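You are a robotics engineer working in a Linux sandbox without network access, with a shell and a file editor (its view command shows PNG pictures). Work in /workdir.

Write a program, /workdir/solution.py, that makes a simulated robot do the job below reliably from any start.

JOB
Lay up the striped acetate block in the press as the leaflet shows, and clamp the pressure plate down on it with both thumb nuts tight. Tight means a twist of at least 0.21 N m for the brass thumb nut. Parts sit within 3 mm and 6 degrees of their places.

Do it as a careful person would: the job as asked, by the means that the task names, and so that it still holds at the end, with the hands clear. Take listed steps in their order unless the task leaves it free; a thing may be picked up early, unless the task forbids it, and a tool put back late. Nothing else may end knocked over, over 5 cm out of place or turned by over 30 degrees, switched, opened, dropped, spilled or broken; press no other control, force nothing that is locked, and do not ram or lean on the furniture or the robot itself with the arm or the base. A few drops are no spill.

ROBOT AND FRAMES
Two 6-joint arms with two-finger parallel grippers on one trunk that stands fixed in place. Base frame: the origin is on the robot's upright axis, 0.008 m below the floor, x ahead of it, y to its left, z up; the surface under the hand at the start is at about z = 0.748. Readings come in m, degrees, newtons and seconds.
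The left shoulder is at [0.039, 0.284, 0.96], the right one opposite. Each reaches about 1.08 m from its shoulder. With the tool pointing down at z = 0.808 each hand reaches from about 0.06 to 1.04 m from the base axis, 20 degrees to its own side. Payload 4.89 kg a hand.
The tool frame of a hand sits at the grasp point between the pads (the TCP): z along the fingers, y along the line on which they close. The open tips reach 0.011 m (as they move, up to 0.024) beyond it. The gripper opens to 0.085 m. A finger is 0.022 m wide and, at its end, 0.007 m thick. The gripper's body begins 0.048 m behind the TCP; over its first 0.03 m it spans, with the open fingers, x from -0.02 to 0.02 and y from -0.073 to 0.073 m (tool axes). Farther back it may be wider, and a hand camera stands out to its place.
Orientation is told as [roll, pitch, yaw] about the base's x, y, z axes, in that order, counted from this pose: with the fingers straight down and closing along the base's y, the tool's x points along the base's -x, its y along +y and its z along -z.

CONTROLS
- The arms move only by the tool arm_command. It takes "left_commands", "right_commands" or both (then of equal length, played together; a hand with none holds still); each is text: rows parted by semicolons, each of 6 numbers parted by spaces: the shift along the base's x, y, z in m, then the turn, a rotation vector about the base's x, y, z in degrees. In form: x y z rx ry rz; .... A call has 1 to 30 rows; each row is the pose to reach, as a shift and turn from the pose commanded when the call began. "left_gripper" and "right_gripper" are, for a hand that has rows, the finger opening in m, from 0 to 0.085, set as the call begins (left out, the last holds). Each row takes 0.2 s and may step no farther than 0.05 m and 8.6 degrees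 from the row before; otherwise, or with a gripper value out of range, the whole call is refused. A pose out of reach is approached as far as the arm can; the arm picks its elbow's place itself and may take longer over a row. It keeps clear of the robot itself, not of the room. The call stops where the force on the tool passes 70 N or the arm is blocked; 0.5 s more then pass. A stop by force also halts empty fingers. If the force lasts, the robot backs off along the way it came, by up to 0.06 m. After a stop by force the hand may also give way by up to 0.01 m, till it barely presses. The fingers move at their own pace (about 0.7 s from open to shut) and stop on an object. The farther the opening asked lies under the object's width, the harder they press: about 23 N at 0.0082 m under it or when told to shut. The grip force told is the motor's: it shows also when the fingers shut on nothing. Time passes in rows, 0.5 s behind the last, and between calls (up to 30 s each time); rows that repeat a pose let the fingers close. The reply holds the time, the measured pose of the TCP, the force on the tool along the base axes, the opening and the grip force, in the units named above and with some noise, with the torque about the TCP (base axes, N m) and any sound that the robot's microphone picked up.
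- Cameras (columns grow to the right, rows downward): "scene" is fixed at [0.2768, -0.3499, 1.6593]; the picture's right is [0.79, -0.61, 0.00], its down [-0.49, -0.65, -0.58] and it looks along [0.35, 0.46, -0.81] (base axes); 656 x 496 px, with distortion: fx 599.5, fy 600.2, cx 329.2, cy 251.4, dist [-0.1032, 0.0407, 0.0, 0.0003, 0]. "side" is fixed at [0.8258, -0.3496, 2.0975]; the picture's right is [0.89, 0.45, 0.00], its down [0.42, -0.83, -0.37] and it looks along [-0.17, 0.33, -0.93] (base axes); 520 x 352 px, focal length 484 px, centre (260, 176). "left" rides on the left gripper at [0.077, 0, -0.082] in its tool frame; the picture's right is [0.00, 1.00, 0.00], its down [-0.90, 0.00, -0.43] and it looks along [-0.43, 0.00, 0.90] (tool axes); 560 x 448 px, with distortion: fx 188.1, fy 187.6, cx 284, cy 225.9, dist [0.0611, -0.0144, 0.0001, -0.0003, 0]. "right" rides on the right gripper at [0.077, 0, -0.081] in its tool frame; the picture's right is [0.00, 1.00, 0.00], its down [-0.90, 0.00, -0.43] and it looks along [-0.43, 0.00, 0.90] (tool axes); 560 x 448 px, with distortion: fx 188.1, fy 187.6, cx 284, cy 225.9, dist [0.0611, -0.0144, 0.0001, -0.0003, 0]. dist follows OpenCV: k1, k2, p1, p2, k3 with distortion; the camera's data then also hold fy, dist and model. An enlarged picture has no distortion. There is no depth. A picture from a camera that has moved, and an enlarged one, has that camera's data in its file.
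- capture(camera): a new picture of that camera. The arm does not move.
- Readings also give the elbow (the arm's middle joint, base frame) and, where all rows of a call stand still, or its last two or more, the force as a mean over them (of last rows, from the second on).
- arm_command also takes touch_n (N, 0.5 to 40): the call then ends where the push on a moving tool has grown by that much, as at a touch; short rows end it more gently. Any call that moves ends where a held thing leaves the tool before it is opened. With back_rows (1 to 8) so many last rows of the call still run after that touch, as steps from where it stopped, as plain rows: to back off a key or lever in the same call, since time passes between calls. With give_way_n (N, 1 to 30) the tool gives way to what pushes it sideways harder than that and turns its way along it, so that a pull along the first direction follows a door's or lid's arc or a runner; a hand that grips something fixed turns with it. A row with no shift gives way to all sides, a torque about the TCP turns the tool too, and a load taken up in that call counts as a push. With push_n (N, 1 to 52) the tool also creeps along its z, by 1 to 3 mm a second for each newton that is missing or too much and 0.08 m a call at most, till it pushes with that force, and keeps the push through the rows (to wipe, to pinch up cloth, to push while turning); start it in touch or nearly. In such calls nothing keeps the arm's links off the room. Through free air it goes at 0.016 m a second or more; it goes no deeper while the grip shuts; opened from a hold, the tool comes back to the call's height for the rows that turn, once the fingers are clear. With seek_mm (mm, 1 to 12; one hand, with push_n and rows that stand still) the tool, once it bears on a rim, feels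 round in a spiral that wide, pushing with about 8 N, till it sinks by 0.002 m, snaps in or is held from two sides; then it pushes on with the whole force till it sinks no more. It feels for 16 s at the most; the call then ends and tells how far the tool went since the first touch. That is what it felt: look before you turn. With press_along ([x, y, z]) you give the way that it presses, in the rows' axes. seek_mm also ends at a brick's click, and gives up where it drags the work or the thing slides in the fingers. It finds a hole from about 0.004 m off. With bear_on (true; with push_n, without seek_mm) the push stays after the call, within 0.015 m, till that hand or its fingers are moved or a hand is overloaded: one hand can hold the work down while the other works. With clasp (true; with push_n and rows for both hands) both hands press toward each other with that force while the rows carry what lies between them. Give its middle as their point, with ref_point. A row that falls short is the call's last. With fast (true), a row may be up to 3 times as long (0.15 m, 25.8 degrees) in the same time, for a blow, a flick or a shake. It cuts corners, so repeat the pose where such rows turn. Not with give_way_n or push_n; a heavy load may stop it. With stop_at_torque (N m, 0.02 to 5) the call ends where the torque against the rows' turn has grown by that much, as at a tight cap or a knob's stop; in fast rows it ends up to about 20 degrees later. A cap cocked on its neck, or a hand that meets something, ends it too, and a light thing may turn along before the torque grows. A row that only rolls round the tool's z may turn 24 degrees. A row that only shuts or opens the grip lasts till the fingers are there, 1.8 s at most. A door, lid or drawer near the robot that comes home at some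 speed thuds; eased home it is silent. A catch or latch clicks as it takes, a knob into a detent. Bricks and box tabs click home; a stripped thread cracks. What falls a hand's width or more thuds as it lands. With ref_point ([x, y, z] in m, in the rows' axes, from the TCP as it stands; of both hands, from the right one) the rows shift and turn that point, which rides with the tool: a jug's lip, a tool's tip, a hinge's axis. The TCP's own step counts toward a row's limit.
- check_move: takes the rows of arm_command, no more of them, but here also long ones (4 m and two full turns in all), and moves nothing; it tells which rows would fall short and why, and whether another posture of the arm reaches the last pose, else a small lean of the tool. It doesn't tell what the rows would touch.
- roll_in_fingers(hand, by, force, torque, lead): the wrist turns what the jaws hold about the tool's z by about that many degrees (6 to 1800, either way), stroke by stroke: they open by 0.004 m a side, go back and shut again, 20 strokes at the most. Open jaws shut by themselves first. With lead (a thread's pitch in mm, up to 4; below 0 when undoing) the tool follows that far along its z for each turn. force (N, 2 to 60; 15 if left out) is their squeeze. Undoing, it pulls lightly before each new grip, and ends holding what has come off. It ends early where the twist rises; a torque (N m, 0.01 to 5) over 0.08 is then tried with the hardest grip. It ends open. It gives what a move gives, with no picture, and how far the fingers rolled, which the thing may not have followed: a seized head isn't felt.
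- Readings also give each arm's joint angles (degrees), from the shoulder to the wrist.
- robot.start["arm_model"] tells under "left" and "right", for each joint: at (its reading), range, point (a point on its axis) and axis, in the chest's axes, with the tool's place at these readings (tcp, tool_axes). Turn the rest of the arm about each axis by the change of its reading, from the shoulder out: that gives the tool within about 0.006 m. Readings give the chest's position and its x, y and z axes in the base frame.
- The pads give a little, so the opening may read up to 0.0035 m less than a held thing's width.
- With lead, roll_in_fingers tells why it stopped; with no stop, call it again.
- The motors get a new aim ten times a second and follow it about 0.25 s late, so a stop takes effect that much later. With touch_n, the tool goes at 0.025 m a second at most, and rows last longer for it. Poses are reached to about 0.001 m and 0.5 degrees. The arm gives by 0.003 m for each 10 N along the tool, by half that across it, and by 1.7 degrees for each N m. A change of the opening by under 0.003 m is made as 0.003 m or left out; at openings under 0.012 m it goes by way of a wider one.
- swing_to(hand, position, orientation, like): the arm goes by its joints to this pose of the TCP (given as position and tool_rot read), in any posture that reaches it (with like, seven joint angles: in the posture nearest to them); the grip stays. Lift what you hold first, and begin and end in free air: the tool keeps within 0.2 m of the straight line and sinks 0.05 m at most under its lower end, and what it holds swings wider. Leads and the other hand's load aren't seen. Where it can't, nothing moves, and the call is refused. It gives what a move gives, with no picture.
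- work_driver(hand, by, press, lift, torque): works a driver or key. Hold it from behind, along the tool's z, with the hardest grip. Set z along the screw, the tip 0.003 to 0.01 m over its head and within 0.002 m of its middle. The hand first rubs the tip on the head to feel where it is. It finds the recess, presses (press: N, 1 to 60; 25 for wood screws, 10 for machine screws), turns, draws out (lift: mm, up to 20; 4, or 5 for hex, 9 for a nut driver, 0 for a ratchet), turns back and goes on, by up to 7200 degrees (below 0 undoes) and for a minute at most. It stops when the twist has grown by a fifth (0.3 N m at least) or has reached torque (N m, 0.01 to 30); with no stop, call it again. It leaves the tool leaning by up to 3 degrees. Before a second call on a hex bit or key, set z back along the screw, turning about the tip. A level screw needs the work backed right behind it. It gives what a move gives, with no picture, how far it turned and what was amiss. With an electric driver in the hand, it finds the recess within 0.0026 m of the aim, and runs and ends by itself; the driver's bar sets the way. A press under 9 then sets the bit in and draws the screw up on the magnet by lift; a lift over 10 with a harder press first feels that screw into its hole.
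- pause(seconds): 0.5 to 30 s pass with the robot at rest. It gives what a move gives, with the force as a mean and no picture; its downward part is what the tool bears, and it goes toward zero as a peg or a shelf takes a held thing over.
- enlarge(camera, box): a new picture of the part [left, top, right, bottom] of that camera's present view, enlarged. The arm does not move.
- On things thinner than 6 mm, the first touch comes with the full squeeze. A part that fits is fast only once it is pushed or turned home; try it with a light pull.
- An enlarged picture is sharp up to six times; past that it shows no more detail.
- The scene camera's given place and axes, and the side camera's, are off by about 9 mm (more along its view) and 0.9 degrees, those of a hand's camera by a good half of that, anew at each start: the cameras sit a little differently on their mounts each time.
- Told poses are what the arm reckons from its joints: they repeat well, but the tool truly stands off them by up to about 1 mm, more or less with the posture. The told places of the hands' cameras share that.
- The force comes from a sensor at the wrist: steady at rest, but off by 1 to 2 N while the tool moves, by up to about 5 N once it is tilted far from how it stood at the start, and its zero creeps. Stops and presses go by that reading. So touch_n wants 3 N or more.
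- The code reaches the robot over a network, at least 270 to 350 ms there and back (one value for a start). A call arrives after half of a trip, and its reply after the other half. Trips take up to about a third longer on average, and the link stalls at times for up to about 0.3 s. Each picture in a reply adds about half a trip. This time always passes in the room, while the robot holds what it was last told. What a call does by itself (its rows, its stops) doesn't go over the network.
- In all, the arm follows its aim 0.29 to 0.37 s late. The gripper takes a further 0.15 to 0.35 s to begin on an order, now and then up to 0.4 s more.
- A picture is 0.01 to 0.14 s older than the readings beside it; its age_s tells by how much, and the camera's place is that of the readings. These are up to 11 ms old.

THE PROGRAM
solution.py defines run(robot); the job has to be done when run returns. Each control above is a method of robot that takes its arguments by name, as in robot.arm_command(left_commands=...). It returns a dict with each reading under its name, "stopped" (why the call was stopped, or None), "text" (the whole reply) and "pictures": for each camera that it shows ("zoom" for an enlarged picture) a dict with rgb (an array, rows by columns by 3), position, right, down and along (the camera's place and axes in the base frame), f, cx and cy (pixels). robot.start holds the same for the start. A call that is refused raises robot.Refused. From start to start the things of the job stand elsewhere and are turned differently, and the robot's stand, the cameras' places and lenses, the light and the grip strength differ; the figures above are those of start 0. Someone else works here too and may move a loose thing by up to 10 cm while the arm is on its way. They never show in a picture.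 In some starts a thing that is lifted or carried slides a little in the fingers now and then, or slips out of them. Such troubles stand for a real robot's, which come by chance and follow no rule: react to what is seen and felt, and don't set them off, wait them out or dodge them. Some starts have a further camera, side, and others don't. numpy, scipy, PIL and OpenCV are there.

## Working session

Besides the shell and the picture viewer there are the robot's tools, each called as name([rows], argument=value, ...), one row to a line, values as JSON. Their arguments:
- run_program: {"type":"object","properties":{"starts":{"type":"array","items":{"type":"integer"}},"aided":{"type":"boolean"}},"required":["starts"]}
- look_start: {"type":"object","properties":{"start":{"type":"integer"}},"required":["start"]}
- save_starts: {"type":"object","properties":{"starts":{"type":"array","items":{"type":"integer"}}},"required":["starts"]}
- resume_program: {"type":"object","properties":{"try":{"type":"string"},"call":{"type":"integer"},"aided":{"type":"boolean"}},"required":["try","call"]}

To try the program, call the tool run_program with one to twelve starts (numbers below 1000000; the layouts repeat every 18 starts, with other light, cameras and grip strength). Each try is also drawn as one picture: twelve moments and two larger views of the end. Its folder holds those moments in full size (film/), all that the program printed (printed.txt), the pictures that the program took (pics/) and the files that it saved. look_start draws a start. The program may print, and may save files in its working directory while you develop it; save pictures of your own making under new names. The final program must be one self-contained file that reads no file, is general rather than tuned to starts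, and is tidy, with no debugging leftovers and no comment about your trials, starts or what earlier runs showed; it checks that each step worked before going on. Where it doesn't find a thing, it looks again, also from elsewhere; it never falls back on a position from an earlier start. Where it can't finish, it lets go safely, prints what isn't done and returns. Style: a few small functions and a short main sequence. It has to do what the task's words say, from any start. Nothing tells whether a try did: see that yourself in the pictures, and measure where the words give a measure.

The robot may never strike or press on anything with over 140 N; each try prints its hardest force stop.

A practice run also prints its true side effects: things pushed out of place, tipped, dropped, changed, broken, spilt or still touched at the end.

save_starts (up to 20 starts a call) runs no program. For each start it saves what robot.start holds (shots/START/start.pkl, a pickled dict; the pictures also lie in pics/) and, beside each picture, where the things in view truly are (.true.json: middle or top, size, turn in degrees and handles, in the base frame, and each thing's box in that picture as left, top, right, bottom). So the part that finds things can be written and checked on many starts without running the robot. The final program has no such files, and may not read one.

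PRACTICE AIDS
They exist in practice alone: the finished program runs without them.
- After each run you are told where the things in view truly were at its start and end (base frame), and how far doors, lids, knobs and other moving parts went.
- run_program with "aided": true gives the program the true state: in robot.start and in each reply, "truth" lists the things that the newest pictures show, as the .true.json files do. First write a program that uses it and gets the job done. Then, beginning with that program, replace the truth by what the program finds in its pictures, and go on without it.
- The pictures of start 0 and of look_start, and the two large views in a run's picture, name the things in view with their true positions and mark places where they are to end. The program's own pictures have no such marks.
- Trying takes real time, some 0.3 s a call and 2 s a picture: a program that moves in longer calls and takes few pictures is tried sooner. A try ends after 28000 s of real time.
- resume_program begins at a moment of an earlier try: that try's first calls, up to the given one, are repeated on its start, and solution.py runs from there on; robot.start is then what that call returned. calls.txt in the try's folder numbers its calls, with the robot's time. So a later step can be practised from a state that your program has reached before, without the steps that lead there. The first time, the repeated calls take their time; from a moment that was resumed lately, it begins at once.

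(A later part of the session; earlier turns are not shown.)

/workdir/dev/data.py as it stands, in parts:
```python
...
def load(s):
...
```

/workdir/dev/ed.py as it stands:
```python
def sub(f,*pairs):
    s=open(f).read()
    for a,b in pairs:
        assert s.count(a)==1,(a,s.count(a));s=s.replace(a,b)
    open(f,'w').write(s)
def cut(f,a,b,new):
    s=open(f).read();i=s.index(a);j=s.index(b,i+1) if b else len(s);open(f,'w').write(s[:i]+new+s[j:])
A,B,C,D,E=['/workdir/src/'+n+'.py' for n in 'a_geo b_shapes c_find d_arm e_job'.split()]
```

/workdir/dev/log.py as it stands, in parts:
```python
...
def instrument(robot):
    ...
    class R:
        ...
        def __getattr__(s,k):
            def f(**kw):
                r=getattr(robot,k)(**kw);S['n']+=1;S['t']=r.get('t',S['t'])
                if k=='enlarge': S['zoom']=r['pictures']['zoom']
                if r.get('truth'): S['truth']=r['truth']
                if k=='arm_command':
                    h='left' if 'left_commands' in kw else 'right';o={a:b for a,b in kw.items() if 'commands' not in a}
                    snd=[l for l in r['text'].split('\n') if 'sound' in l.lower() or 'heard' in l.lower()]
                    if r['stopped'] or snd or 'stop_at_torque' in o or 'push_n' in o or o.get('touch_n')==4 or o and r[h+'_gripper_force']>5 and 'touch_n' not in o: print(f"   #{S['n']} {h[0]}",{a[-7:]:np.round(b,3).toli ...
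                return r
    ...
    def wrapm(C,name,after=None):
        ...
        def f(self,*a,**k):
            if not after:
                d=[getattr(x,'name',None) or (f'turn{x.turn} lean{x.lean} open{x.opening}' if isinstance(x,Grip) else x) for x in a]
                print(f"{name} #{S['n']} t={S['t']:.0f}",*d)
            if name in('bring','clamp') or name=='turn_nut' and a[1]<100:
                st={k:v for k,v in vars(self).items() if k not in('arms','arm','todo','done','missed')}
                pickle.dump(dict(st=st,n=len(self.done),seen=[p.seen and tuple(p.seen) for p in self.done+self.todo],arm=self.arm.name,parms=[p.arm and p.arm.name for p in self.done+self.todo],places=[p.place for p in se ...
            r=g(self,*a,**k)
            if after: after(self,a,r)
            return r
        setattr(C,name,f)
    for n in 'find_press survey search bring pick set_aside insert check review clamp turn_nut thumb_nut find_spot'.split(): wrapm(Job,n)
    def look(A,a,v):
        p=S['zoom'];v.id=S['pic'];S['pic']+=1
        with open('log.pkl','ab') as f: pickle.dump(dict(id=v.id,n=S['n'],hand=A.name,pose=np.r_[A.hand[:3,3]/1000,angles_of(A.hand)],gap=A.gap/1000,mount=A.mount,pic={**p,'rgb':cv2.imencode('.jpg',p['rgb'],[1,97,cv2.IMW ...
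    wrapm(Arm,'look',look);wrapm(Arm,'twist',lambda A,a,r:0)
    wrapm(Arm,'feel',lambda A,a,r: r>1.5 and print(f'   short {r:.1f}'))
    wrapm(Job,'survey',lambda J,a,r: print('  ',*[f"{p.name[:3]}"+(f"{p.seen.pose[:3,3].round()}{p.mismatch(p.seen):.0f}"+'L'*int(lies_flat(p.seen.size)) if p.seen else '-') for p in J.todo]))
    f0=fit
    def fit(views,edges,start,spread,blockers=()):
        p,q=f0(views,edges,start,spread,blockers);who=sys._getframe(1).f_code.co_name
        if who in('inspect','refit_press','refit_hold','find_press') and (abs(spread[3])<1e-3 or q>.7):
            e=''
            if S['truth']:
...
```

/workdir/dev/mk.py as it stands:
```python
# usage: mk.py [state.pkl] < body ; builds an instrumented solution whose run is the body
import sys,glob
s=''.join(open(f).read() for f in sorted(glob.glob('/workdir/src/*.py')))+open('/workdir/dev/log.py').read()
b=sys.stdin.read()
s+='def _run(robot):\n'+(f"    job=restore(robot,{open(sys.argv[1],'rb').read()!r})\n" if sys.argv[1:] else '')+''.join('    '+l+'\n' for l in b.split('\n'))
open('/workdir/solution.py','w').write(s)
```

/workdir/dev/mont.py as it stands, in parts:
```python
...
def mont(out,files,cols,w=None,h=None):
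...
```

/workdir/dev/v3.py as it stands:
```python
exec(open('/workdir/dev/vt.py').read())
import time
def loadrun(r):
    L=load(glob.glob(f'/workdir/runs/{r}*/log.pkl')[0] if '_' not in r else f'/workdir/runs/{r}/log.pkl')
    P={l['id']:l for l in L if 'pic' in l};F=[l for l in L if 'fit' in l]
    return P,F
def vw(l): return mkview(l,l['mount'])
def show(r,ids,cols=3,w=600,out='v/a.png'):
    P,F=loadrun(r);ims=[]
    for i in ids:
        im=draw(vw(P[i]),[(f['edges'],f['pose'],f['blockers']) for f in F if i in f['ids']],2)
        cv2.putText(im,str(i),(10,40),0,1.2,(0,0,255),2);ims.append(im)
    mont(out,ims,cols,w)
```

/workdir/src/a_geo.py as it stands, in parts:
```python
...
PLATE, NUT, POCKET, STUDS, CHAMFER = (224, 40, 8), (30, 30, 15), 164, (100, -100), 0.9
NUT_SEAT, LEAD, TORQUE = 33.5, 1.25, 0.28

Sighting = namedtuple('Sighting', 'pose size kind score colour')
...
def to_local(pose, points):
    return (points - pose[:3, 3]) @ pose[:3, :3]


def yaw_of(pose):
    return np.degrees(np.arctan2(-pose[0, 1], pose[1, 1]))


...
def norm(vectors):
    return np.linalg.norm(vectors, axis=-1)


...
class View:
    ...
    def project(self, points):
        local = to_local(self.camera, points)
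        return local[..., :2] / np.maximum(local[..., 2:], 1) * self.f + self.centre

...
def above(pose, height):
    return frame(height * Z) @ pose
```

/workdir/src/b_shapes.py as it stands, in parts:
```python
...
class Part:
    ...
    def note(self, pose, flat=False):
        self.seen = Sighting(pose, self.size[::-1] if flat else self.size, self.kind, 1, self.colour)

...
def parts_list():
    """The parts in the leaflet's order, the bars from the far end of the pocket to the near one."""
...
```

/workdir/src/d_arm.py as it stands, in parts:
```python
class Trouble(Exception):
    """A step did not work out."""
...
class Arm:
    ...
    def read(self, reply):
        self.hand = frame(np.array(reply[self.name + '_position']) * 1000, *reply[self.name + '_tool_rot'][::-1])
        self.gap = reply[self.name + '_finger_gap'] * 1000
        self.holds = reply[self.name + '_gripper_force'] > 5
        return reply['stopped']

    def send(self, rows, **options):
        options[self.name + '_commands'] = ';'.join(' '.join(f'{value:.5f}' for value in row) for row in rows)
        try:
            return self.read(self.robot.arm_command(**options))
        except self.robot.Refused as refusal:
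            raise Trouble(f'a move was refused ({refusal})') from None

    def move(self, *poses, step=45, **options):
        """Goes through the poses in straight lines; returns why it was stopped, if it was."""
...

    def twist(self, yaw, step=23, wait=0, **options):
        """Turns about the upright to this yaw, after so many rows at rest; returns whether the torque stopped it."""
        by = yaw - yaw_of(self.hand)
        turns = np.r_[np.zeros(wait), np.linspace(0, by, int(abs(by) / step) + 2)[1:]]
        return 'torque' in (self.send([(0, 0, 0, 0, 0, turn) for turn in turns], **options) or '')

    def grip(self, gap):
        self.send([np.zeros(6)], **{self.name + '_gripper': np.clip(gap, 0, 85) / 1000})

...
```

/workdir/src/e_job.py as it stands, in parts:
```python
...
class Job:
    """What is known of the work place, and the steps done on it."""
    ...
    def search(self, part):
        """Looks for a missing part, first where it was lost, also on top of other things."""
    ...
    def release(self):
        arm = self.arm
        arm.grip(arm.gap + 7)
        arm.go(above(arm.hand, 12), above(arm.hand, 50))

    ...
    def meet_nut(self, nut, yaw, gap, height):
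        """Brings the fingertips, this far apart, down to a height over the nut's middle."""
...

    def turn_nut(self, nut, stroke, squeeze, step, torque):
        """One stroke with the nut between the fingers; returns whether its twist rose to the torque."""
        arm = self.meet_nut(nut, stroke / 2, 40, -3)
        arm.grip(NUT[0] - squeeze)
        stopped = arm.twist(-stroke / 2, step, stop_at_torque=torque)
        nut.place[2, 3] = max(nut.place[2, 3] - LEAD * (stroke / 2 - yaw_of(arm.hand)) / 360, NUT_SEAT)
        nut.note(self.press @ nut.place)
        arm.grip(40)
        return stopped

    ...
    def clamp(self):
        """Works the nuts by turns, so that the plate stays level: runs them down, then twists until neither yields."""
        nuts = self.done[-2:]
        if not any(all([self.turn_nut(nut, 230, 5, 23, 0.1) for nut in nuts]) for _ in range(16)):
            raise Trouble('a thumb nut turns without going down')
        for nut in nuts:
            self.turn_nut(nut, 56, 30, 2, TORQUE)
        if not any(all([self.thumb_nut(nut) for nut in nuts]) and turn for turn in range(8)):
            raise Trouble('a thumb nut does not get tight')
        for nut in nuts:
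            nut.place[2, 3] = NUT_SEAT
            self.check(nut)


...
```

```bash
cd /workdir && grep "RES\|_torque" runs/026_start40/out.txt | cut -c1-150
```

```text
   #12 r {'_torque': 0.3} [875.6 -68.2 814.4  -0.1   0.1 -27.5] F [-0.9, -1.7, 0.7] T 0.16 gap 30.0 26.8 
   #19 r {'_torque': 0.3} [688.    1.1 814.   -0.2   0.  -27.4] F [-0.1, 1.0, -0.8] T 0.18 gap 29.7 26.5 
   #28 r {'_torque': 0.28} [877.2 -67.4 829.3   0.1  -0.2 -14.4] F [0.3, -0.1, 21.6] T 0.2 gap 14.9 1.2 
RES 15 13 0.28 F [-7.0, -1.7, 22.7] 0.0149 False 29 14.9 [-176.0]
   #37 r {'_torque': 0.28} [876.4 -67.6 829.3   0.1  -0.4 -14.6] F [-0.8, 0.1, 23.1] T 0.23 gap 14.9 0.6 
RES 15 13 0.28 F [-4.8, -0.8, 23.7] 0.0145 False 30 14.9 [-176.0]
   #46 r {'_torque': 0.22} [689.5   1.9 828.9   0.   -0.1 -14.4] F [-2.6, -0.8, 19.8] T 0.17 gap 14.9 1.0 
RES 15 10 0.22 F [-5.8, -2.0, 20.9] 0.0149 False 29 14.9 [179.0]
   #55 r {'_torque': 0.26} [689.3   1.7 828.9   0.1  -0.4 -14.3] F [0.5, -1.2, 19.2] T 0.18 gap 14.9 0.5 
RES 15 10 0.26 F [-5.2, -2.0, 20.8] 0.0149 False 29 14.9 [176.0]
   #64 r {'_torque': 0.26} [688.8   1.9 828.9   0.1  -0.2 -14.9] F [0.6, -0.2, 19.1] T 0.17 gap 14.9 0.2 
RES 15 10 0.26 F [-5.4, -0.8, 21.1] 0.0145 False 30 14.9 [174.0]
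   #73 r {'_torque': 0.3} [689.3   1.9 829.1   0.1  -0.2 -14.4] F [-0.8, -0.5, 23.4] T 0.23 gap 14.9 0.7 
RES 15 10 0.3 F [-7.1, -1.0, 25.1] 0.0149 False 29 14.9 [165.0]
   #82 r {'_torque': 0.26} [689.7   1.6 828.7   0.1  -0.2 -14.4] F [-1.4, -0.5, 24.9] T 0.27 gap 14.9 0.5 
RES 15 13 0.26 F [-6.9, -2.7, 26.6] 0.0149 False 29 14.9 [158.0]
   #91 r {'_torque': 0.3} [688.8   2.3 828.9   0.   -0.2 -14.3] F [-1.5, -0.7, 25.3] T 0.23 gap 14.9 0.8 
RES 15 13 0.3 F [-7.7, -2.7, 26.9] 0.0149 False 29 14.9 [156.0]
   #100 r {'_torque': 0.3} [689.3   1.3 828.8  -0.2  -0.3   4.3] F [0.0, 0.7, 3.4] T -0.02 gap 14.5 0.0 stopped in row 8 (right hand): the torque grew
RES 15 13 0.3 F [-8.1, -3.3, 30.6] 0.0152 True 11 14.5 [154.0]
   #109 r {'_torque': 0.35} [689.    2.3 828.8   0.1  -0.2 -14.7] F [-1.3, 0.5, 25.2] T 0.23 gap 14.9 0.3 
RES 15 13 0.35 F [-7.3, -2.7, 27.1] 0.0149 False 30 14.9 [153.0]
   #119 r {'_torque': 0.26} [690.1   1.6 828.9   0.   -0.4 -14.6] F [1.0, -0.1, 18.8] T 0.16 gap 18.8 0.0 
RES 19 10 0.26 F [-5.7, -1.7, 20.6] 0.0201 False 30 18.8 [153.0]
   #128 r {'_torque': 0.3} [690.1   1.9 828.6  -0.1  -0.4 -14.8] F [0.8, 0.2, 19.4] T 0.19 gap 18.8 0.3 
RES 19 10 0.3 F [-6.1, -1.6, 20.4] 0.0191 False 30 18.8 [153.0]
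   #137 r {'_torque': 0.35} [689.9   0.9 828.6   0.1  -0.9 -14.2] F [-1.2, -0.9, 23.4] T 0.24 gap 19.1 1.9 
RES 19 10 0.35 F [-6.5, -2.3, 24.6] 0.0191 False 29 19.099999999999998 [152.0]
   #146 r {'_torque': 0.35} [690.4   2.  828.5  -0.2  -0.2 -14.6] F [-1.1, -1.1, 24.7] T 0.23 gap 19.5 2.1 
RES 19 13 0.35 F [-6.8, -2.6, 26.5] 0.0201 False 30 19.5 [151.0]
   #156 r {'_torque': 0.3} [690.1   2.  828.8   0.1  -0.2 -14.8] F [-1.2, -0.4, 24.5] T 0.23 gap 11.9 0.9 
RES 12 13 0.3 F [-8.0, -2.9, 26.7] 0.0125 False 30 11.9 [150.0]
   #166 r {'_torque': 0.22} [689.5   1.6 828.4   0.1  -0.2 -14.8] F [-1.4, -1.2, 25.1] T 0.19 gap 0.0 16.5 
RES 0 13 0.22 F [-8.4, -3.2, 26.5] 0.0 False 30 0.0 [150.0]
   #175 r {'_torque': 0.26} [689.2   2.  828.4   0.1  -0.2 -14.5] F [-3.3, -2.1, 25.9] T 0.15 gap 0.0 16.9 
RES 0 13 0.26 F [-7.1, -3.7, 26.9] 0.0 False 29 0.0 [150.0]
   #184 r {'_torque': 0.3} [689.    0.9 828.6   0.1  -0.1 -14.7] F [-4.3, -2.4, 26.0] T 0.17 gap 0.0 17.0 
RES 0 13 0.3 F [-7.2, -3.0, 26.8] 0.0 False 30 0.0 [150.0]
```

```bash
cd /workdir && python3 - <<'E'
exec(open('dev/ed.py').read())
sub(D,("""        self.holds = reply[self.name + '_gripper_force'] > 5
""","""        self.holds = reply[self.name + '_gripper_force'] > 5
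        self.push, self.torque = reply[self.name + '_wrist_force'][2], reply[self.name + '_ft_torque'][2]
"""),("""    def grip(self, gap):""","""    def bear_down(self, force):
        for _ in range(5):
            if self.push < force - 2:
                self.send([(0, 0, -depth, 0, 0, 0) for depth in np.linspace(0, (force - self.push) / 3300, 5)[1:]])

    def grip(self, gap):"""))
E
python3 dev/mk.py runs/017_start40/state571.pkl <<'E'
def yaw():
    r=robot.capture(camera='scene');return [t['yaw'] for t in r['truth'] if t['name'][:5]=='brass']
job.arm.grip(40)
nuts=job.done[-2:]
for n in nuts: n.place[2,3]=34.5;n.note(job.press@n.place)
job.release()
for n in nuts: job.turn_nut(n,56,30,2,.3)
print('RES',yaw())
def th(k,gap,F,step=2,by=20):
    arm=job.meet_nut(nuts[k],by,gap,7)
    arm.bear_down(F);p=arm.push
    s=arm.twist(-by,step);g=arm.gap;T=[arm.torque,arm.push]
    for _ in range(3): arm.read(robot.pause(seconds=.5));T.append(arm.torque)
    arm.move(above(arm.hand,55),step=10)
    print('RES',k,gap,F,step,'F',p,g,T,arm.torque,yaw())
for F in (30,30,30,36,36,36,42,42):
    th(0,15,F);th(1,15,F)
th(1,15,20,by=-10);th(1,15,26,by=-10);th(1,15,32,by=-10)
for F in (42,50,58): th(1,15,F)
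E
```

```text
(no output)
```

resume_program(try="017_start40", call=571, aided=true)

```text
start 40: the program ran to its end; ended at 1665 s after 324 calls; force stops 0; side effects: none; picture: runs/027_start40/film.png
truly, at the start (base frame, m): acetate press middle [0.782, -0.033, 0.776], turned -20.0 degrees; black acetate bar middle [0.728, -0.378, 0.763], turned -97.0 degrees; cream acetate bar middle [0.787, 0.219, 0.763], turned -97.0 degrees; brown acetate bar middle [0.808, -0.385, 0.763], turned -93.0 degrees; orange acetate bar middle [0.872, 0.254, 0.763], turned -99.0 degrees; teal acetate bar middle [0.799, 0.31, 0.763], turned -97.0 degrees; red acetate bar middle [0.78, -0.322, 0.763], turned 124.0 degrees; yellow acetate bar middle [0.79, 0.164, 0.763], turned 126.0 degrees; red acetate bar middle [0.793, 0.264, 0.763], turned -97.0 degrees; teal acetate bar middle [0.844, -0.163, 0.758], turned 117.0 degrees; orange acetate bar middle [0.859, 0.095, 0.763], turned 80.0 degrees; brown acetate bar middle [0.858, 0.212, 0.763], turned -83.0 degrees; cream acetate bar middle [0.801, -0.238, 0.763], turned -159.0 degrees; black acetate bar middle [0.855, -0.334, 0.763], turned -18.0 degrees; pressure plate middle [0.951, 0.198, 0.768], turned -97.0 degrees; brass thumb nut middle [0.902, -0.293, 0.761], turned -95.0 degrees
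truly, at the end (base frame, m): acetate press middle [0.782, -0.033, 0.776], turned -20.0 degrees; black acetate bar middle [0.853, -0.059, 0.772], turned 160.0 degrees; cream acetate bar middle [0.841, -0.056, 0.772], turned 160.0 degrees; brown acetate bar middle [0.83, -0.051, 0.772], turned 160.0 degrees; orange acetate bar middle [0.818, -0.047, 0.772], turned 160.0 degrees; teal acetate bar middle [0.807, -0.043, 0.772], turned 160.0 degrees; red acetate bar middle [0.796, -0.039, 0.772], turned 160.0 degrees; yellow acetate bar middle [0.783, -0.034, 0.772], turned 160.0 degrees; red acetate bar middle [0.77, -0.029, 0.772], turned 160.0 degrees; teal acetate bar middle [0.759, -0.025, 0.772], turned 160.0 degrees; orange acetate bar middle [0.749, -0.021, 0.772], turned -20.0 degrees; brown acetate bar middle [0.736, -0.016, 0.772], turned -20.0 degrees; cream acetate bar middle [0.725, -0.012, 0.772], turned 160.0 degrees; black acetate bar middle [0.713, -0.008, 0.772], turned -20.0 degrees; pressure plate middle [0.782, -0.033, 0.785], turned 160.0 degrees; brass thumb nut middle [0.689, 0.001, 0.796], turned 130.0 degrees
```

```bash
cd /workdir && grep -i "RES\|sound\|heard\|Trouble" runs/027_start40/out.txt | cut -c1-150
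```

```text
RES [-176.0]
RES 0 15 30 2 F 28.4 15.5 [0.23, 26.2, 0.17, 0.16, 0.17] 0.01 [-176.0]
RES 1 15 30 2 F 29.0 15.2 [0.22, 27.3, 0.22, 0.21, 0.22] 0.0 [160.0]
RES 0 15 30 2 F 28.2 15.2 [0.24, 25.9, 0.23, 0.23, 0.22] 0.0 [160.0]
RES 1 15 30 2 F 29.1 15.2 [0.29, 26.7, 0.23, 0.24, 0.24] -0.01 [153.0]
RES 0 15 30 2 F 28.3 15.2 [0.27, 26.6, 0.25, 0.28, 0.27] -0.01 [153.0]
RES 1 15 30 2 F 28.5 15.2 [0.26, 27.1, 0.22, 0.22, 0.23] 0.0 [150.0]
RES 0 15 36 2 F 35.1 16.8 [0.31, 32.5, 0.09, 0.07, 0.1] -0.01 [150.0]
RES 1 15 36 2 F 34.0 10.9 [0.12, 31.0, -0.01, 0.02, 0.03] 0.0 [149.0]
RES 0 15 36 2 F 34.4 10.6 [-0.15, 32.7, 0.04, 0.03, 0.05] 0.0 [149.0]
RES 1 15 36 2 F 34.4 15.5 [0.27, 33.6, 0.27, 0.26, 0.24] -0.02 [143.0]
RES 0 15 36 2 F 35.0 15.5 [0.34, 33.4, 0.32, 0.3, 0.32] 0.0 [143.0]
RES 1 15 36 2 F 36.5 15.2 [0.3, 34.3, 0.31, 0.28, 0.26] 0.0 [141.0]
RES 0 15 42 2 F 40.0 15.5 [0.39, 37.1, 0.36, 0.36, 0.35] -0.02 [141.0]
RES 1 15 42 2 F 40.6 15.8 [0.4, 38.1, 0.36, 0.33, 0.32] 0.0 [137.0]
RES 0 15 42 2 F 40.0 26.1 [0.22, 39.0, 0.03, 0.05, 0.03] 0.0 [137.0]
RES 1 15 42 2 F 41.1 17.5 [0.29, 37.5, 0.05, 0.04, 0.01] 0.01 [135.0]
RES 1 15 20 2 F 19.0 15.5 [-0.16, 19.0, -0.17, -0.15, -0.15] -0.02 [135.0]
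RES 1 15 26 2 F 24.5 15.2 [-0.16, 23.7, -0.22, -0.22, -0.22] -0.01 [135.0]
RES 1 15 32 2 F 30.6 15.5 [-0.21, 29.6, -0.21, -0.21, -0.2] -0.01 [136.0]
RES 1 15 42 2 F 40.5 18.2 [0.1, 37.0, 0.09, 0.04, 0.02] 0.0 [135.0]
RES 1 15 50 2 F 48.3 15.8 [0.18, 45.8, 0.32, 0.06, 0.06] -0.01 [131.0]
RES 1 15 58 2 F 56.7 21.5 [0.03, 5.3, 0.0, 0.02, 0.02] 0.0 [130.0]
```

```bash
cd /workdir
for r in runs/02[0-4]_* runs/017_*; do [ -f $r/out.txt ] && echo $r $(grep -A1 "turn_nut.* 56 " $r/out.txt | head -5 | grep -o "^turn_nut #[0-9]*\| [lr] {\|gap.*" | tr '\n' ' '); done
```

```text
runs/020_start0 turn_nut #529 r { gap 30.1 23.0 turn_nut #543 r { gap 29.7 22.9
runs/020_start12 turn_nut #567 l { gap 29.7 25.8 turn_nut #574 l { gap 29.9 25.7
runs/020_start13 turn_nut #576 l { gap 30.1 36.2 turn_nut #583 l { gap 29.4 35.6
runs/020_start15
runs/020_start2 turn_nut #535 r { gap 29.6 22.4 turn_nut #549 r { gap 29.9 21.8
runs/020_start37 turn_nut #588 l { gap 29.6 35.1 turn_nut #596 r { gap 29.9 34.8
runs/020_start5 turn_nut #600 l { gap 30.1 21.0 turn_nut #614 l { gap 30.1 20.7
runs/020_start9
runs/021_start15
runs/022_start15
runs/023_start9 turn_nut #338 l { gap 30.1 24.2 turn_nut #345 l { gap 30.1 23.8
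runs/024_start10 turn_nut #1159 r { gap 30.1 26.5 turn_nut #1166 r { gap 30.1 27.0
runs/024_start15
runs/024_start3
runs/024_start6
runs/024_start7
runs/024_start8
runs/017_start0
runs/017_start37
runs/017_start40
runs/017_start45
```

```bash
cd /workdir && ls runs/020_start13/state5*.pkl; python3 dev/mk.py runs/020_start13/state576.pkl <<'E'
def tr():
    r=robot.capture(camera='scene');return [t for t in r['truth'] if t['name'][:5]=='brass'] or [t for t in robot.capture(camera=job.arm.name)['truth'] if t['name'][:5]=='brass']
def yaw(): return [t['yaw'] for t in tr()]
job.arm.grip(40)
nuts=job.done[-2:]
for n in nuts: n.place[2,3]=34;n.note(job.press@n.place)
job.release()
c=np.array(tr()[0]['centre'])*1000
nuts.sort(key=lambda n:-norm(n.seen.pose[:3,3]-c))
print('RES',yaw())
def th(k,gap,F,step=4,by=45):
    arm=job.meet_nut(nuts[k],by,gap,7.5)
    arm.bear_down(F);p=arm.push
    s=arm.twist(-by,step);g=arm.gap;T=[arm.torque,arm.push]
    for _ in range(2): arm.read(robot.pause(seconds=.5));T.append(arm.torque)
    arm.move(above(arm.hand,55),step=10)
    print('RES top',k,gap,F,step,by,'F',p,g,T,arm.torque,yaw())
def side(k,n,by,lim):
    arm=job.meet_nut(nuts[k],15,40,-5);arm.grip(0);out=[]
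    for _ in range(n):
        arm.twist(yaw_of(arm.hand)-by,1);a=arm.torque;arm.send([np.zeros(6)]*4);out.append((a,arm.torque,yaw()))
        if arm.torque>lim: break
    arm.grip(40);print('RES side',k,out)
side(0,12,8,.13);side(1,12,8,.12)
th(0,15,22);th(1,15,22);side(1,3,2,1)
th(0,15,32);th(1,15,32);th(1,15,32);side(1,3,2,1)
th(0,15,32,8);th(1,15,32,8);th(0,15,32,16,100);th(1,15,32,16,100);th(1,20,32);th(1,20,32);side(1,4,3,1)
E
```

```text
runs/020_start13/state576.pkl
runs/020_start13/state58.pkl
runs/020_start13/state583.pkl
runs/020_start13/state590.pkl
runs/020_start13/state597.pkl
```

resume_program(try="020_start13", call=576, aided=true)

```text
start 13: the program ran to its end; ended at 1532 s after 226 calls; force stops 0; side effects: none; picture: runs/028_start13/film.png
truly, at the start (base frame, m): acetate press middle [0.791, 0.154, 0.771], turned -27.0 degrees; black acetate bar middle [0.775, -0.191, 0.758], turned -91.0 degrees; cream acetate bar middle [0.829, 0.32, 0.758], turned -36.0 degrees; brown acetate bar middle [0.855, -0.19, 0.758], turned -87.0 degrees; orange acetate bar middle [0.843, 0.456, 0.758], turned -91.0 degrees; teal acetate bar middle [0.763, 0.501, 0.758], turned -89.0 degrees; red acetate bar middle [0.773, -0.071, 0.758], turned -87.0 degrees; yellow acetate bar middle [0.751, 0.414, 0.758], turned 100.0 degrees; red acetate bar middle [0.763, 0.455, 0.758], turned -89.0 degrees; teal acetate bar middle [0.812, -0.041, 0.758], turned 85.0 degrees; orange acetate bar middle [0.885, 0.344, 0.758], turned 178.0 degrees; brown acetate bar middle [0.751, 0.318, 0.758], turned -24.0 degrees; cream acetate bar middle [0.753, -0.121, 0.758], turned -51.0 degrees; black acetate bar middle [0.854, -0.13, 0.758],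 turned -91.0 degrees; pressure plate middle [0.929, 0.412, 0.763], turned -89.0 degrees; brass thumb nut middle [0.938, -0.088, 0.757], turned -89.0 degrees
truly, at the end (base frame, m): acetate press middle [0.791, 0.154, 0.771], turned -27.0 degrees; black acetate bar middle [0.724, 0.187, 0.767], turned 153.0 degrees; cream acetate bar middle [0.736, 0.181, 0.767], turned -26.0 degrees; brown acetate bar middle [0.836, 0.131, 0.767], turned 153.0 degrees; orange acetate bar middle [0.824, 0.137, 0.767], turned 153.0 degrees; teal acetate bar middle [0.814, 0.142, 0.767], turned 153.0 degrees; red acetate bar middle [0.804, 0.147, 0.767], turned -27.0 degrees; yellow acetate bar middle [0.792, 0.154, 0.767], turned 153.0 degrees; red acetate bar middle [0.779, 0.159, 0.767], turned -27.0 degrees; teal acetate bar middle [0.769, 0.165, 0.767], turned -27.0 degrees; orange acetate bar middle [0.758, 0.17, 0.767], turned 153.0 degrees; brown acetate bar middle [0.747, 0.176, 0.767], turned -27.0 degrees; cream acetate bar middle [0.847, 0.126, 0.767], turned -27.0 degrees; black acetate bar middle [0.858, 0.121, 0.767], turned 153.0 degrees; pressure plate middle [0.79, 0.154, 0.78], turned -26.0 degrees; brass thumb nut middle [0.88, 0.109, 0.792], turned 177.0 degrees
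```

```bash
cd /workdir && grep -i "RES \|sound\|heard\|Trouble\|Error" runs/028_start13/out.txt | cut -c1-350
```

```text
RES [-172.0]
RES side 0 [(0.13, 0.08, [-172.0]), (0.17, 0.14, [-172.0])]
RES side 1 [(0.25, 0.14, [-172.0])]
RES top 0 15 22 4 45 F 21.0 15.4 [0.2, 19.4, 0.17, 0.17] 0.0 [-172.0]
RES top 1 15 22 4 45 F 20.8 15.4 [0.23, 21.1, 0.2, 0.17] -0.01 [-173.0]
RES side 1 [(0.33, 0.21, [-173.0]), (0.38, 0.26, [-173.0]), (0.29, 0.13, [-173.0])]
RES top 0 15 32 4 45 F 52.6 15.7 [0.28, 25.8, 0.24, 0.24] -0.02 [-173.0]
RES top 1 15 32 4 45 F 30.8 15.7 [0.29, 29.9, 0.28, 0.27] -0.02 [-175.0]
RES top 1 15 32 4 45 F 30.1 15.7 [0.3, 28.9, 0.28, 0.28] -0.02 [-176.0]
RES side 1 [(0.24, 0.13, [-176.0]), (0.26, 0.13, [-177.0]), (0.32, 0.26, [-177.0])]
RES top 0 15 32 8 45 F 31.2 16.0 [0.3, 29.6, 0.26, 0.27] -0.02 [-177.0]
RES top 1 15 32 8 45 F 31.0 15.7 [0.32, 29.6, 0.31, 0.31] -0.01 [-177.0]
RES top 0 15 32 16 100 F 35.4 14.7 [0.0, 0.2, -0.01, -0.01] -0.02 [-177.0]
RES top 1 15 32 16 100 F 31.1 13.4 [0.2, 31.2, 0.19, 0.2] -0.02 [-179.0]
RES top 1 20 32 4 45 F 31.7 30.700000000000003 [0.26, 27.1, 0.01, 0.02] -0.03 [-179.0]
RES top 1 20 32 4 45 F 30.4 19.5 [0.27, 27.7, 0.26, 0.21] -0.03 [177.0]
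RES side 1 [(0.26, 0.02, [177.0]), (0.19, -0.05, [177.0]), (0.24, 0.08, [177.0]), (0.3, 0.11, [177.0])]
```

```bash
cd /workdir && python3 - <<'E'
exec(open('dev/ed.py').read())
sub(A,("NUT_SEAT, LEAD, TORQUE = 33.5, 1.25, 0.28","NUT_SEAT, LEAD, TORQUE = 33.5, 1.25, 0.24"))
cut(D,"    def twist(","    def bear_down",'''    def twist(self, yaw, step=23, **options):
        """Turns about the upright to this yaw; returns whether the torque stopped it."""
        by = yaw - yaw_of(self.hand)
        rows = [(0, 0, 0, 0, 0, turn) for turn in np.linspace(0, by, int(abs(by) / step) + 2)[1:]]
        return 'torque' in (self.send(rows, **options) or '')

''')
cut(E,"    def turn_nut(","        for nut in nuts:\n            nut.place[2, 3] = NUT_SEAT",'''    def turn_nut(self, nut):
        """One stroke with the nut between the fingers; returns whether it has come to bear."""
        arm = self.meet_nut(nut, 115, 40, -3)
        arm.grip(NUT[0] - 5)
        bears = arm.twist(-115, stop_at_torque=0.1)
        nut.place[2, 3] = max(nut.place[2, 3] - LEAD * (115 - yaw_of(arm.hand)) / 360, NUT_SEAT)
        nut.note(self.press @ nut.place)
        arm.grip(40)
        return bears

    def thumb_nut(self, nut):
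        """Twists a nut with the fingertips pressed on it, which slips later than a grip; returns the twist it bore."""
        arm = self.meet_nut(nut, 40, 15, NUT[2] / 2)
        arm.bear_down(31)
        arm.twist(-40, step=4)
        torque = arm.torque
        arm.move(above(arm.hand, 45), step=10)
        return torque - arm.torque

    def clamp(self):
        """Works the nuts by turns, so that the plate stays level, until both are tight."""
        nuts = self.done[-2:]
        for _ in range(20):
            if all([self.turn_nut(nut) for nut in nuts]) and min([self.thumb_nut(nut) for nut in nuts * 2][2:]) >= TORQUE:
                break
        else:
            raise Trouble('a thumb nut does not get tight')
''')
sub('dev/log.py',("name in('bring','clamp') or name=='turn_nut' and a[1]<100","name in('bring','clamp','thumb_nut')"),
("wrapm(Arm,'twist',lambda A,a,r:0)","wrapm(Arm,'bear_down',lambda A,a,r:print('   push',A.push,A.gap));wrapm(Job,'thumb_nut',lambda J,a,r:print('   twist',round(r,2)))"),
("'stop_at_torque' in o or 'push_n' in o or ",""))
E
grep -h "gripper'" runs/020_*/out.txt runs/024_*/out.txt | python3 -c "
import sys,re,collections
D=collections.defaultdict(list)
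for l in sys.stdin:
    m=re.search(r\"gripper': ([\d.]+).*gap ([\d.]+)\",l);D[m[1]].append(float(m[2]))
for k,v in sorted(D.items()):
    if len(v)>3: print(k,len(v),sorted(collections.Counter(round(x*2)/2 for x in v).items()))
"; grep -h "^DROP" runs/024_*/out.txt | wc -l; grep -c Mishap runs/017_*/out.txt runs/020_*/out.txt runs/023*/out.txt
```

```text
0.0 32 [(10.0, 1), (11.0, 1), (29.5, 11), (30.0, 19)]
0.002 9 [(14.0, 9)]
0.006 50 [(18.0, 50)]
0.018 26 [(29.5, 11), (30.0, 15)]
0.025 140 [(29.5, 55), (30.0, 85)]
0.028 12 [(40.0, 11), (40.5, 1)]
0.038 208 [(37.5, 1), (50.0, 196), (50.5, 7), (51.0, 3), (52.0, 1)]
29
runs/017_start0/out.txt:1
runs/017_start37/out.txt:1
runs/017_start40/out.txt:1
runs/017_start45/out.txt:1
runs/020_start0/out.txt:1
runs/020_start12/out.txt:1
runs/020_start13/out.txt:1
runs/020_start15/out.txt:3
runs/020_start2/out.txt:1
runs/020_start37/out.txt:1
runs/020_start5/out.txt:0
runs/020_start9/out.txt:3
runs/023_start9/out.txt:1
```

```bash
cd /workdir && for r in 016_start37 017_start37 020_start37 020_start9 023_start9 024_start10 024_start6 024_start7 024_start8 024_start3 024_start15; do grep -n -B3 "left the\|leaves\|no longer" runs/$r/out.txt | grep -v "DROP\|fit \|Mishap\|^--" | sed "s/^/$r /" | sed 's/  */ /g; s/F \[.*gap/gap/' | cut -c1-190; done | head -50
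```

```text
017_start37 116- #266 r {'gripper': 0.038} [ 817. -212.4 776.3 -0.1 0. -85.8] gap 49.9 34.4 
017_start37 117-insert #266 t=474 brown bar right turn0 lean0 open58.0
017_start37 118: #267 r {} [749.4 63.3 822.2 0.1 0. 26.6] gap 38.0 0.0 stopped in row 22 (right hand): the held thing left the tool; the comm
020_start37 66- #159 l {'gripper': 0.038} [802.6 -64.5 777.2 -0.1 0. 65.2] gap 49.9 34.0 
020_start37 67-insert #159 t=303 teal bar left turn0 lean0 open58.0
020_start37 68: #160 l {} [807.4 94.9 847.3 0.1 0. 26.8] gap 38.0 0.1 stopped in row 11 (left hand): the held thing left the tool; the comma
020_start9 136- #300 l {'gripper': 0.038} [562.3 106.5 768.5 -0.1 -0.4 0.1] gap 49.9 23.7 
020_start9 137-insert #300 t=555 brown bar left turn180 lean0 open58.0
020_start9 138: #301 l {} [772.6 175.2 818.3 -0.2 0.3 19.5] gap 38.1 0.0 stopped in row 8 (left hand): the held thing left the tool; the comman
020_start9 153- #331 l {'gripper': 0.006} [567.5 105.1 769.9 0.2 0.1 -90. ] gap 17.9 24.1 
020_start9 154-set_aside #331 t=635 brown bar left turn90 lean0 open26.0
020_start9 155: #332 l {} [567.9 104.8 842.8 0.2 0.3 -9.2] gap 6.1 0.1 stopped in row 13 (left hand): the held thing left the tool; the comma
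024_start10 22- #77 l {'gripper': 0.038} [697.6 52.2 792.9 -0.2 -0.1 62.4] gap 37.4 15.1 
024_start10 24: #78 l {'touch_n': 5} [697.6 52.2 792.5 0. 0.1 62.4] gap 38.1 9.8 stopped in row 2 (left hand): the held thing left the tool; the comman
024_start10 365- #755 l {'gripper': 0.028} [807.8 304.8 774.5 0. 0. 84.3] gap 39.9 27.0 
024_start10 366-insert #755 t=1666 pressure plate left turn0 lean0 open52.0
024_start10 367: #756 l {} [746.5 267.5 840.8 0.5 -1.1 75.9] gap 28.0 0.0 stopped in row 5 (left hand): the held thing left the tool; the comman
024_start10 376- #778 l {'gripper': 0.028} [807.5 304.5 775.2 -0.1 0. 84.3] gap 39.9 26.8 
024_start10 377-insert #778 t=1721 pressure plate left turn0 lean0 open52.0
024_start10 378: #779 l {} [720.9 278.7 841.5 -0.1 -0.1 78.3] gap 28.3 0.1 stopped in row 5 (left hand): the held thing left the tool; the comman
024_start10 419- #861 l {'gripper': 0.028} [428.2 146.5 760.8 0. 0.1 89.9] gap 39.9 26.9 
024_start10 420-insert #861 t=1881 pressure plate left turn0 lean0 open52.0
024_start10 421: #862 l {} [365.4 143.3 840.8 -0.5 0. 88. ] gap 28.3 0.1 stopped in row 5 (left hand): the held thing left the tool; the comman
024_start10 469- #966 r {'gripper': 0.018} [ 688.7 -275. 768.9 0.1 0.1 -0.3] gap 29.7 27.2 
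024_start10 470-insert #966 t=2103 thumb nut right turn0 lean0 open42.0
024_start10 471: #967 r {} [ 618.5 -272. 841.3 0.1 -0.2 0.1] gap 17.5 0.1 stopped in row 5 (right hand): the held thing left the tool; the comma
024_start10 479- #986 r {'gripper': 0.018} [ 689. -268.7 768.6 0.1 -0.2 0.2] gap 29.7 26.6 
024_start10 480-insert #986 t=2150 thumb nut right turn0 lean0 open42.0
024_start10 481: #987 r {} [ 533.5 -111.5 844.6 -0.2 0. 13.4] gap 18.5 0.0 stopped in row 9 (right hand): the held thing left the tool; the comma
024_start10 561- #1172 r {'_torque': 0.28} [540.6 2.2 804.2 0. 0. -27.4] gap 30.1 26.9 
024_start10 562-thumb_nut #1173 t=2568 thumb nut
024_start10 563- #1179 r {'push_n': 46, '_torque': 0.28} [726.7 81.7 815.2 -0.6 -0.5 0.6] gap 16.1 3.1 stopped in row 15 (right hand): the torque grew by the amount asked; t
024_start10 564: #1180 r {} [727.5 78.4 813.9 -0.8 -0.2 0.6] gap 24.1 0.5 stopped in row 1 (right hand): the held thing left the tool; the comma
024_start10 565-thumb_nut #1180 t=2583 thumb nut
024_start10 566- #1185 r {'push_n': 46, '_torque': 0.28} [541.2 3.5 815.6 -0.1 -0.3 -14.1] gap 13.6 3.3 
024_start10 567: #1186 r {} [540. 2.3 824.3 0. -0.2 -14.4] gap 11.9 0.0 stopped in row 4 (right hand): the held thing left the tool; the comma
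024_start10 568-thumb_nut #1186 t=2597 thumb nut
024_start10 569- #1191 r {'push_n': 46, '_torque': 0.28} [729.1 80.5 815.6 0. -0.6 -14.6] gap 12.9 2.9 
024_start10 570: #1192 r {} [723.8 81.7 819.6 0.1 0.2 -14.9] gap 11.9 0.0 stopped in row 4 (right hand): the held thing left the tool; the comma
024_start10 580- #1221 r {'push_n': 46, '_torque': 0.28} [540.6 4.5 815.8 0. -0.2 14.3] gap 10.5 0.1 stopped in row 9 (right hand): the torque grew by the amount asked; th
024_start10 581-thumb_nut #1222 t=2674 thumb nut
024_start10 582- #1227 r {'push_n': 46, '_torque': 0.28} [727.6 81.9 815.3 -0.4 -0.6 1. ] gap 16.4 3.2 stopped in row 14 (right hand): the torque grew by the amount asked; t
024_start10 583: #1228 r {} [728.4 78.6 816.1 -0.4 -0.4 1.1] gap 14.7 0.1 stopped in row 1 (right hand): the held thing left the tool; the comma
024_start10 585- #1233 r {'push_n': 46, '_torque': 0.28} [541.4 2.5 815.7 -0.1 0. 14.5] gap 14.3 0.1 stopped in row 8 (right hand): the force on the tool passed its limit 
024_start10 586-thumb_nut #1234 t=2698 thumb nut
024_start10 587- #1239 r {'push_n': 46, '_torque': 0.28} [729. 80.4 815.6 0. -0.8 -14.6] gap 13.3 3.0 
024_start10 588: #1240 r {} [724.6 82.1 819.5 0.2 0. -14.8] gap 12.3 0.0 stopped in row 4 (right hand): the held thing left the tool; the comma
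024_start10 590- #1245 r {'push_n': 46, '_torque': 0.28} [541.5 3.9 815.6 0. -0.2 13.9] gap 10.5 0.1 stopped in row 9 (right hand): the torque grew by the amount asked; th
024_start10 591-thumb_nut #1246 t=2725 thumb nut
024_start10 592- #1251 r {'push_n': 46, '_torque': 0.28} [728.6 80.6 815.4 -0.1 -0.6 -14.4] gap 13.3 3.9 
```

```bash
cd /workdir && cat > dev/drops.py <<'E'
# collects (views, truth, state) of the first scan of each search in the given runs -> data3/
exec(open('/workdir/dev/v3.py').read())
import re,os
os.makedirs('data3',exist_ok=True)
for r in sys.argv[1:]:
    P,F=loadrun(r);L=open(f'runs/{r}/out.txt').read().split('\n')
    for i,l in enumerate(L):
        m=re.match(r'search #(\d+) t=\d+ (.*)',l)
        if not m: continue
        prev=[x for x in L[:i] if x.startswith('Mishap')][-2:]
        j=max(k for k in range(i-1) if L[k].startswith('bring'))
        if not any('DROP' in x or 'left the tool' in x for x in L[j:i]): continue
        n=int(m[1]);pics=[p for p in P.values() if p['n']>n][:3]
        if len(pics)<3: continue
        pickle.dump(dict(name=m[2],pics=pics,state=pickle.load(open(f'runs/{r}/state{n}.pkl','rb'))),open(f'data3/{r[:3]}_{r[9:]}_{n}.pkl','wb'))
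E
python3 dev/drops.py 017_start37 020_start37 020_start9 024_start{6,7,8,10,3,15}
cat > dev/v4.py <<'E'
exec(open('/workdir/dev/v3.py').read())
import os
def case(f):
    d=pickle.load(open(f,'rb'));s=d['state'];job=Job.__new__(Job);vars(job).update(s['st']);parts=parts_list()
    for p,x in zip(parts,s['seen']): p.seen=x and Sighting(*x)
    job.done,job.todo=parts[:s['n']],parts[s['n']:];job.missed=[]
    T={}
    for p in d['pics']:
        for t in p['truth']: T[t['name'],*np.round(t['centre'],2)]=t
    known=[p.seen.pose[:3,3] for p in parts if p.seen and p.name==d['name']]
    c=[t for t in T.values() if d['name'].split()[0] in t['name'] and all(norm(np.array(t['centre'])*1000-k)>8 for k in known)]
    return job,[vw(p) for p in d['pics']],(c[0] if c else None),T
CASES=sorted(glob.glob('/workdir/data3/*.pkl'))
E
python3 - <<'E'
exec(open('/workdir/dev/v4.py').read())
ims=[]
for f in CASES:
    job,V,t,T=case(f)
    if not t: print(f[15:],job.todo[0].name,'none');continue
    c=np.array(t['centre'])*1000
    print(len(ims),f[15:-4],job.todo[0].name[:6],to_local(job.press,c).round(),t['tilt'],end=' | ')
    v=V[1];u=v.project(c);r=int(norm(v.project(c+55*Y)-u));im=cv2.getRectSubPix(v.rgb[...,::-1].astype(np.uint8),(2*r,2*r),tuple(u));im=cv2.resize(im,(200,200),interpolation=cv2.INTER_CUBIC);cv2.putText(im,str(len(ims)),(3,20),0,.7,(0,0,255),2);ims.append(im)
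print(t,r);mont('v/a.png',ims,8,200)
E
```

```text
Traceback (most recent call last):
  File "/workdir/dev/drops.py", line 15, in <module>
    pickle.dump(dict(name=m[2],pics=pics,state=pickle.load(open(f'runs/{r}/state{n}.pkl','rb'))),open(f'data3/{r[:3]}_{r[9:]}_{n}.pkl','wb'))
                                                           ~~~~^^^^^^^^^^^^^^^^^^^^^^^^^^^^^^^
FileNotFoundError: [Errno 2] No such file or directory: 'runs/017_start37/state269.pkl'
Traceback (most recent call last):
  File "<stdin>", line 9, in <module>
NameError: name 't' is not defined
```

View /workdir/v/a.png

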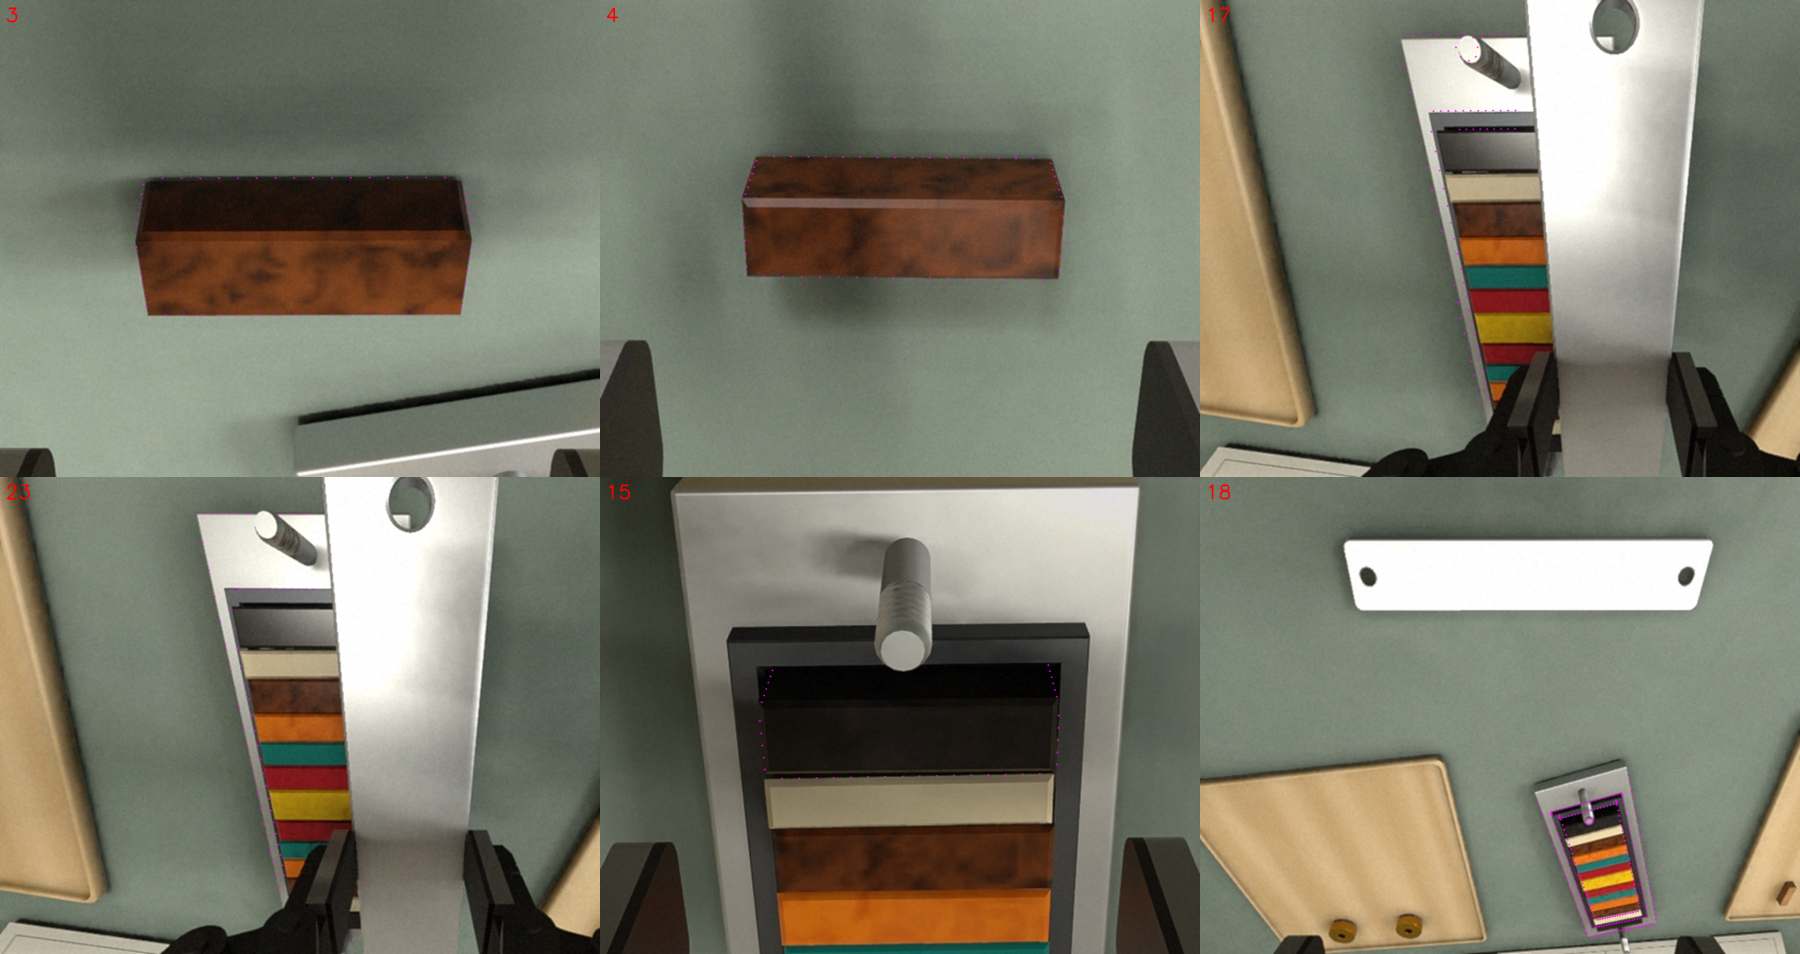

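```bash
cd /workdir && python3 dev/drops.py 020_start37 020_start9 024_start{6,7,8,10,3,15}
cat > dev/t_drop.py <<'E'
exec(open('/workdir/dev/v4.py').read())
ims=[]
for k,f in enumerate(CASES):
    job,V,t,T=case(f)
    if not t: print(k,f[15:],job.todo[0].name,'none');continue
    c=np.array(t['centre'])*1000
    print(k,f[15:-4],job.todo[0].name[:6],to_local(job.press,c).round().astype(int),t['tilt'],end=' | ')
    v=V[1];u=v.project(c);r=int(norm(v.project(c+55*Y)-u));im=cv2.getRectSubPix(v.rgb[...,::-1].astype(np.uint8),(2*r,2*r),tuple(u));im=cv2.resize(im,(160,160),interpolation=cv2.INTER_CUBIC);cv2.putText(im,str(k),(3,20),0,.7,(0,0,255),2);ims.append(im)
print(t,r);mont('v/a.png',ims,9,160)
E
python3 dev/t_drop.py
```

```text
0 020_37_162 teal b [-84   2  16] 0 | 1 020_9_303 brown  [-163  -26   -7] 90 | 2 020_9_334 brown  [-270    1   -7] 90 | 3 024_10_149 cream  [-25  85  -8] 90 | 4 024_10_241 orange [190 264  -3] 90 | 5 024_10_307 teal b [ -39 -102   -8] 90 | 6 024_10_365 red ba [-65 -54  -7] 90 | 7 024_10_457 red ba [-90 102  -7] 90 | 8 024_10_511 teal b [-12 192  -8] 90 | 9 024_10_565 orange [-44  68  -6] 90 | 10 024_10_60 black  [ 67 -12  14] 170 | 11 024_10_630 brown  [-123   87   -6] 90 | 12 024_10_685 cream  [-198 -180   -8] 90 | 13 024_10_761 pressu [265 171   6] 0 | 14 024_10_781 pressu [265 171   6] 0 | 15 024_10_80 black  [64 -5 13] 171 | 16 024_10_864 pressu [-148  176   -9] 0 | 17 024_10_907 thumb  [-189  -28   -4] 177 | 18 024_10_949.pkl thumb nut none
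19 024_10_969.pkl thumb nut none
20 024_10_989.pkl thumb nut none
21 024_3_60 black  [   4 -117   -7] 90 | 22 024_6_114 cream  [-176   74   -4] 90 | 23 024_6_204 orange [  9 -12  14] 169 | 24 024_6_320 red ba [-33   4  25] 90 | 25 024_6_441 red ba [-102 -160   -8] 90 | 26 024_6_496 teal b [-54 -59  -8] 90 | 27 024_6_550 orange [-18 -87  -8] 90 | 28 024_6_581 orange [ -89 -170   -5] 180 | 29 024_6_60 black  [-165 -240   -6] 90 | 30 024_6_658 cream  [ -49 -323  -10] 90 | 31 024_7_104 cream  [ -91 -139   -9] 90 | 32 024_7_1044 orange [ -53 -212   -7] 90 | 33 024_7_1108 orange [ 28 -71  -7] 90 | 34 024_7_159 brown  [369 -57  -1] 90 | 35 024_7_215 orange [-104  -87   -7] 90 | 36 024_7_399 teal b [175 -45   0] 115 | 37 024_7_60 black  [201 -76   1] 0 | 38 024_7_846 brown  [51  0 10] 180 | 39 024_8_242 cream  [17  1  8] 107 | 40 024_8_60 black  [  56 -260   -3] 90 | {'name': 'black acetate bar', 'centre': [0.583, -0.201, 0.761], 'size': [0.014, 0.05, 0.018], 'yaw': -163.0, 'tilt': 90, 'foot_top_z': [0.754, 0.768]} 52
```

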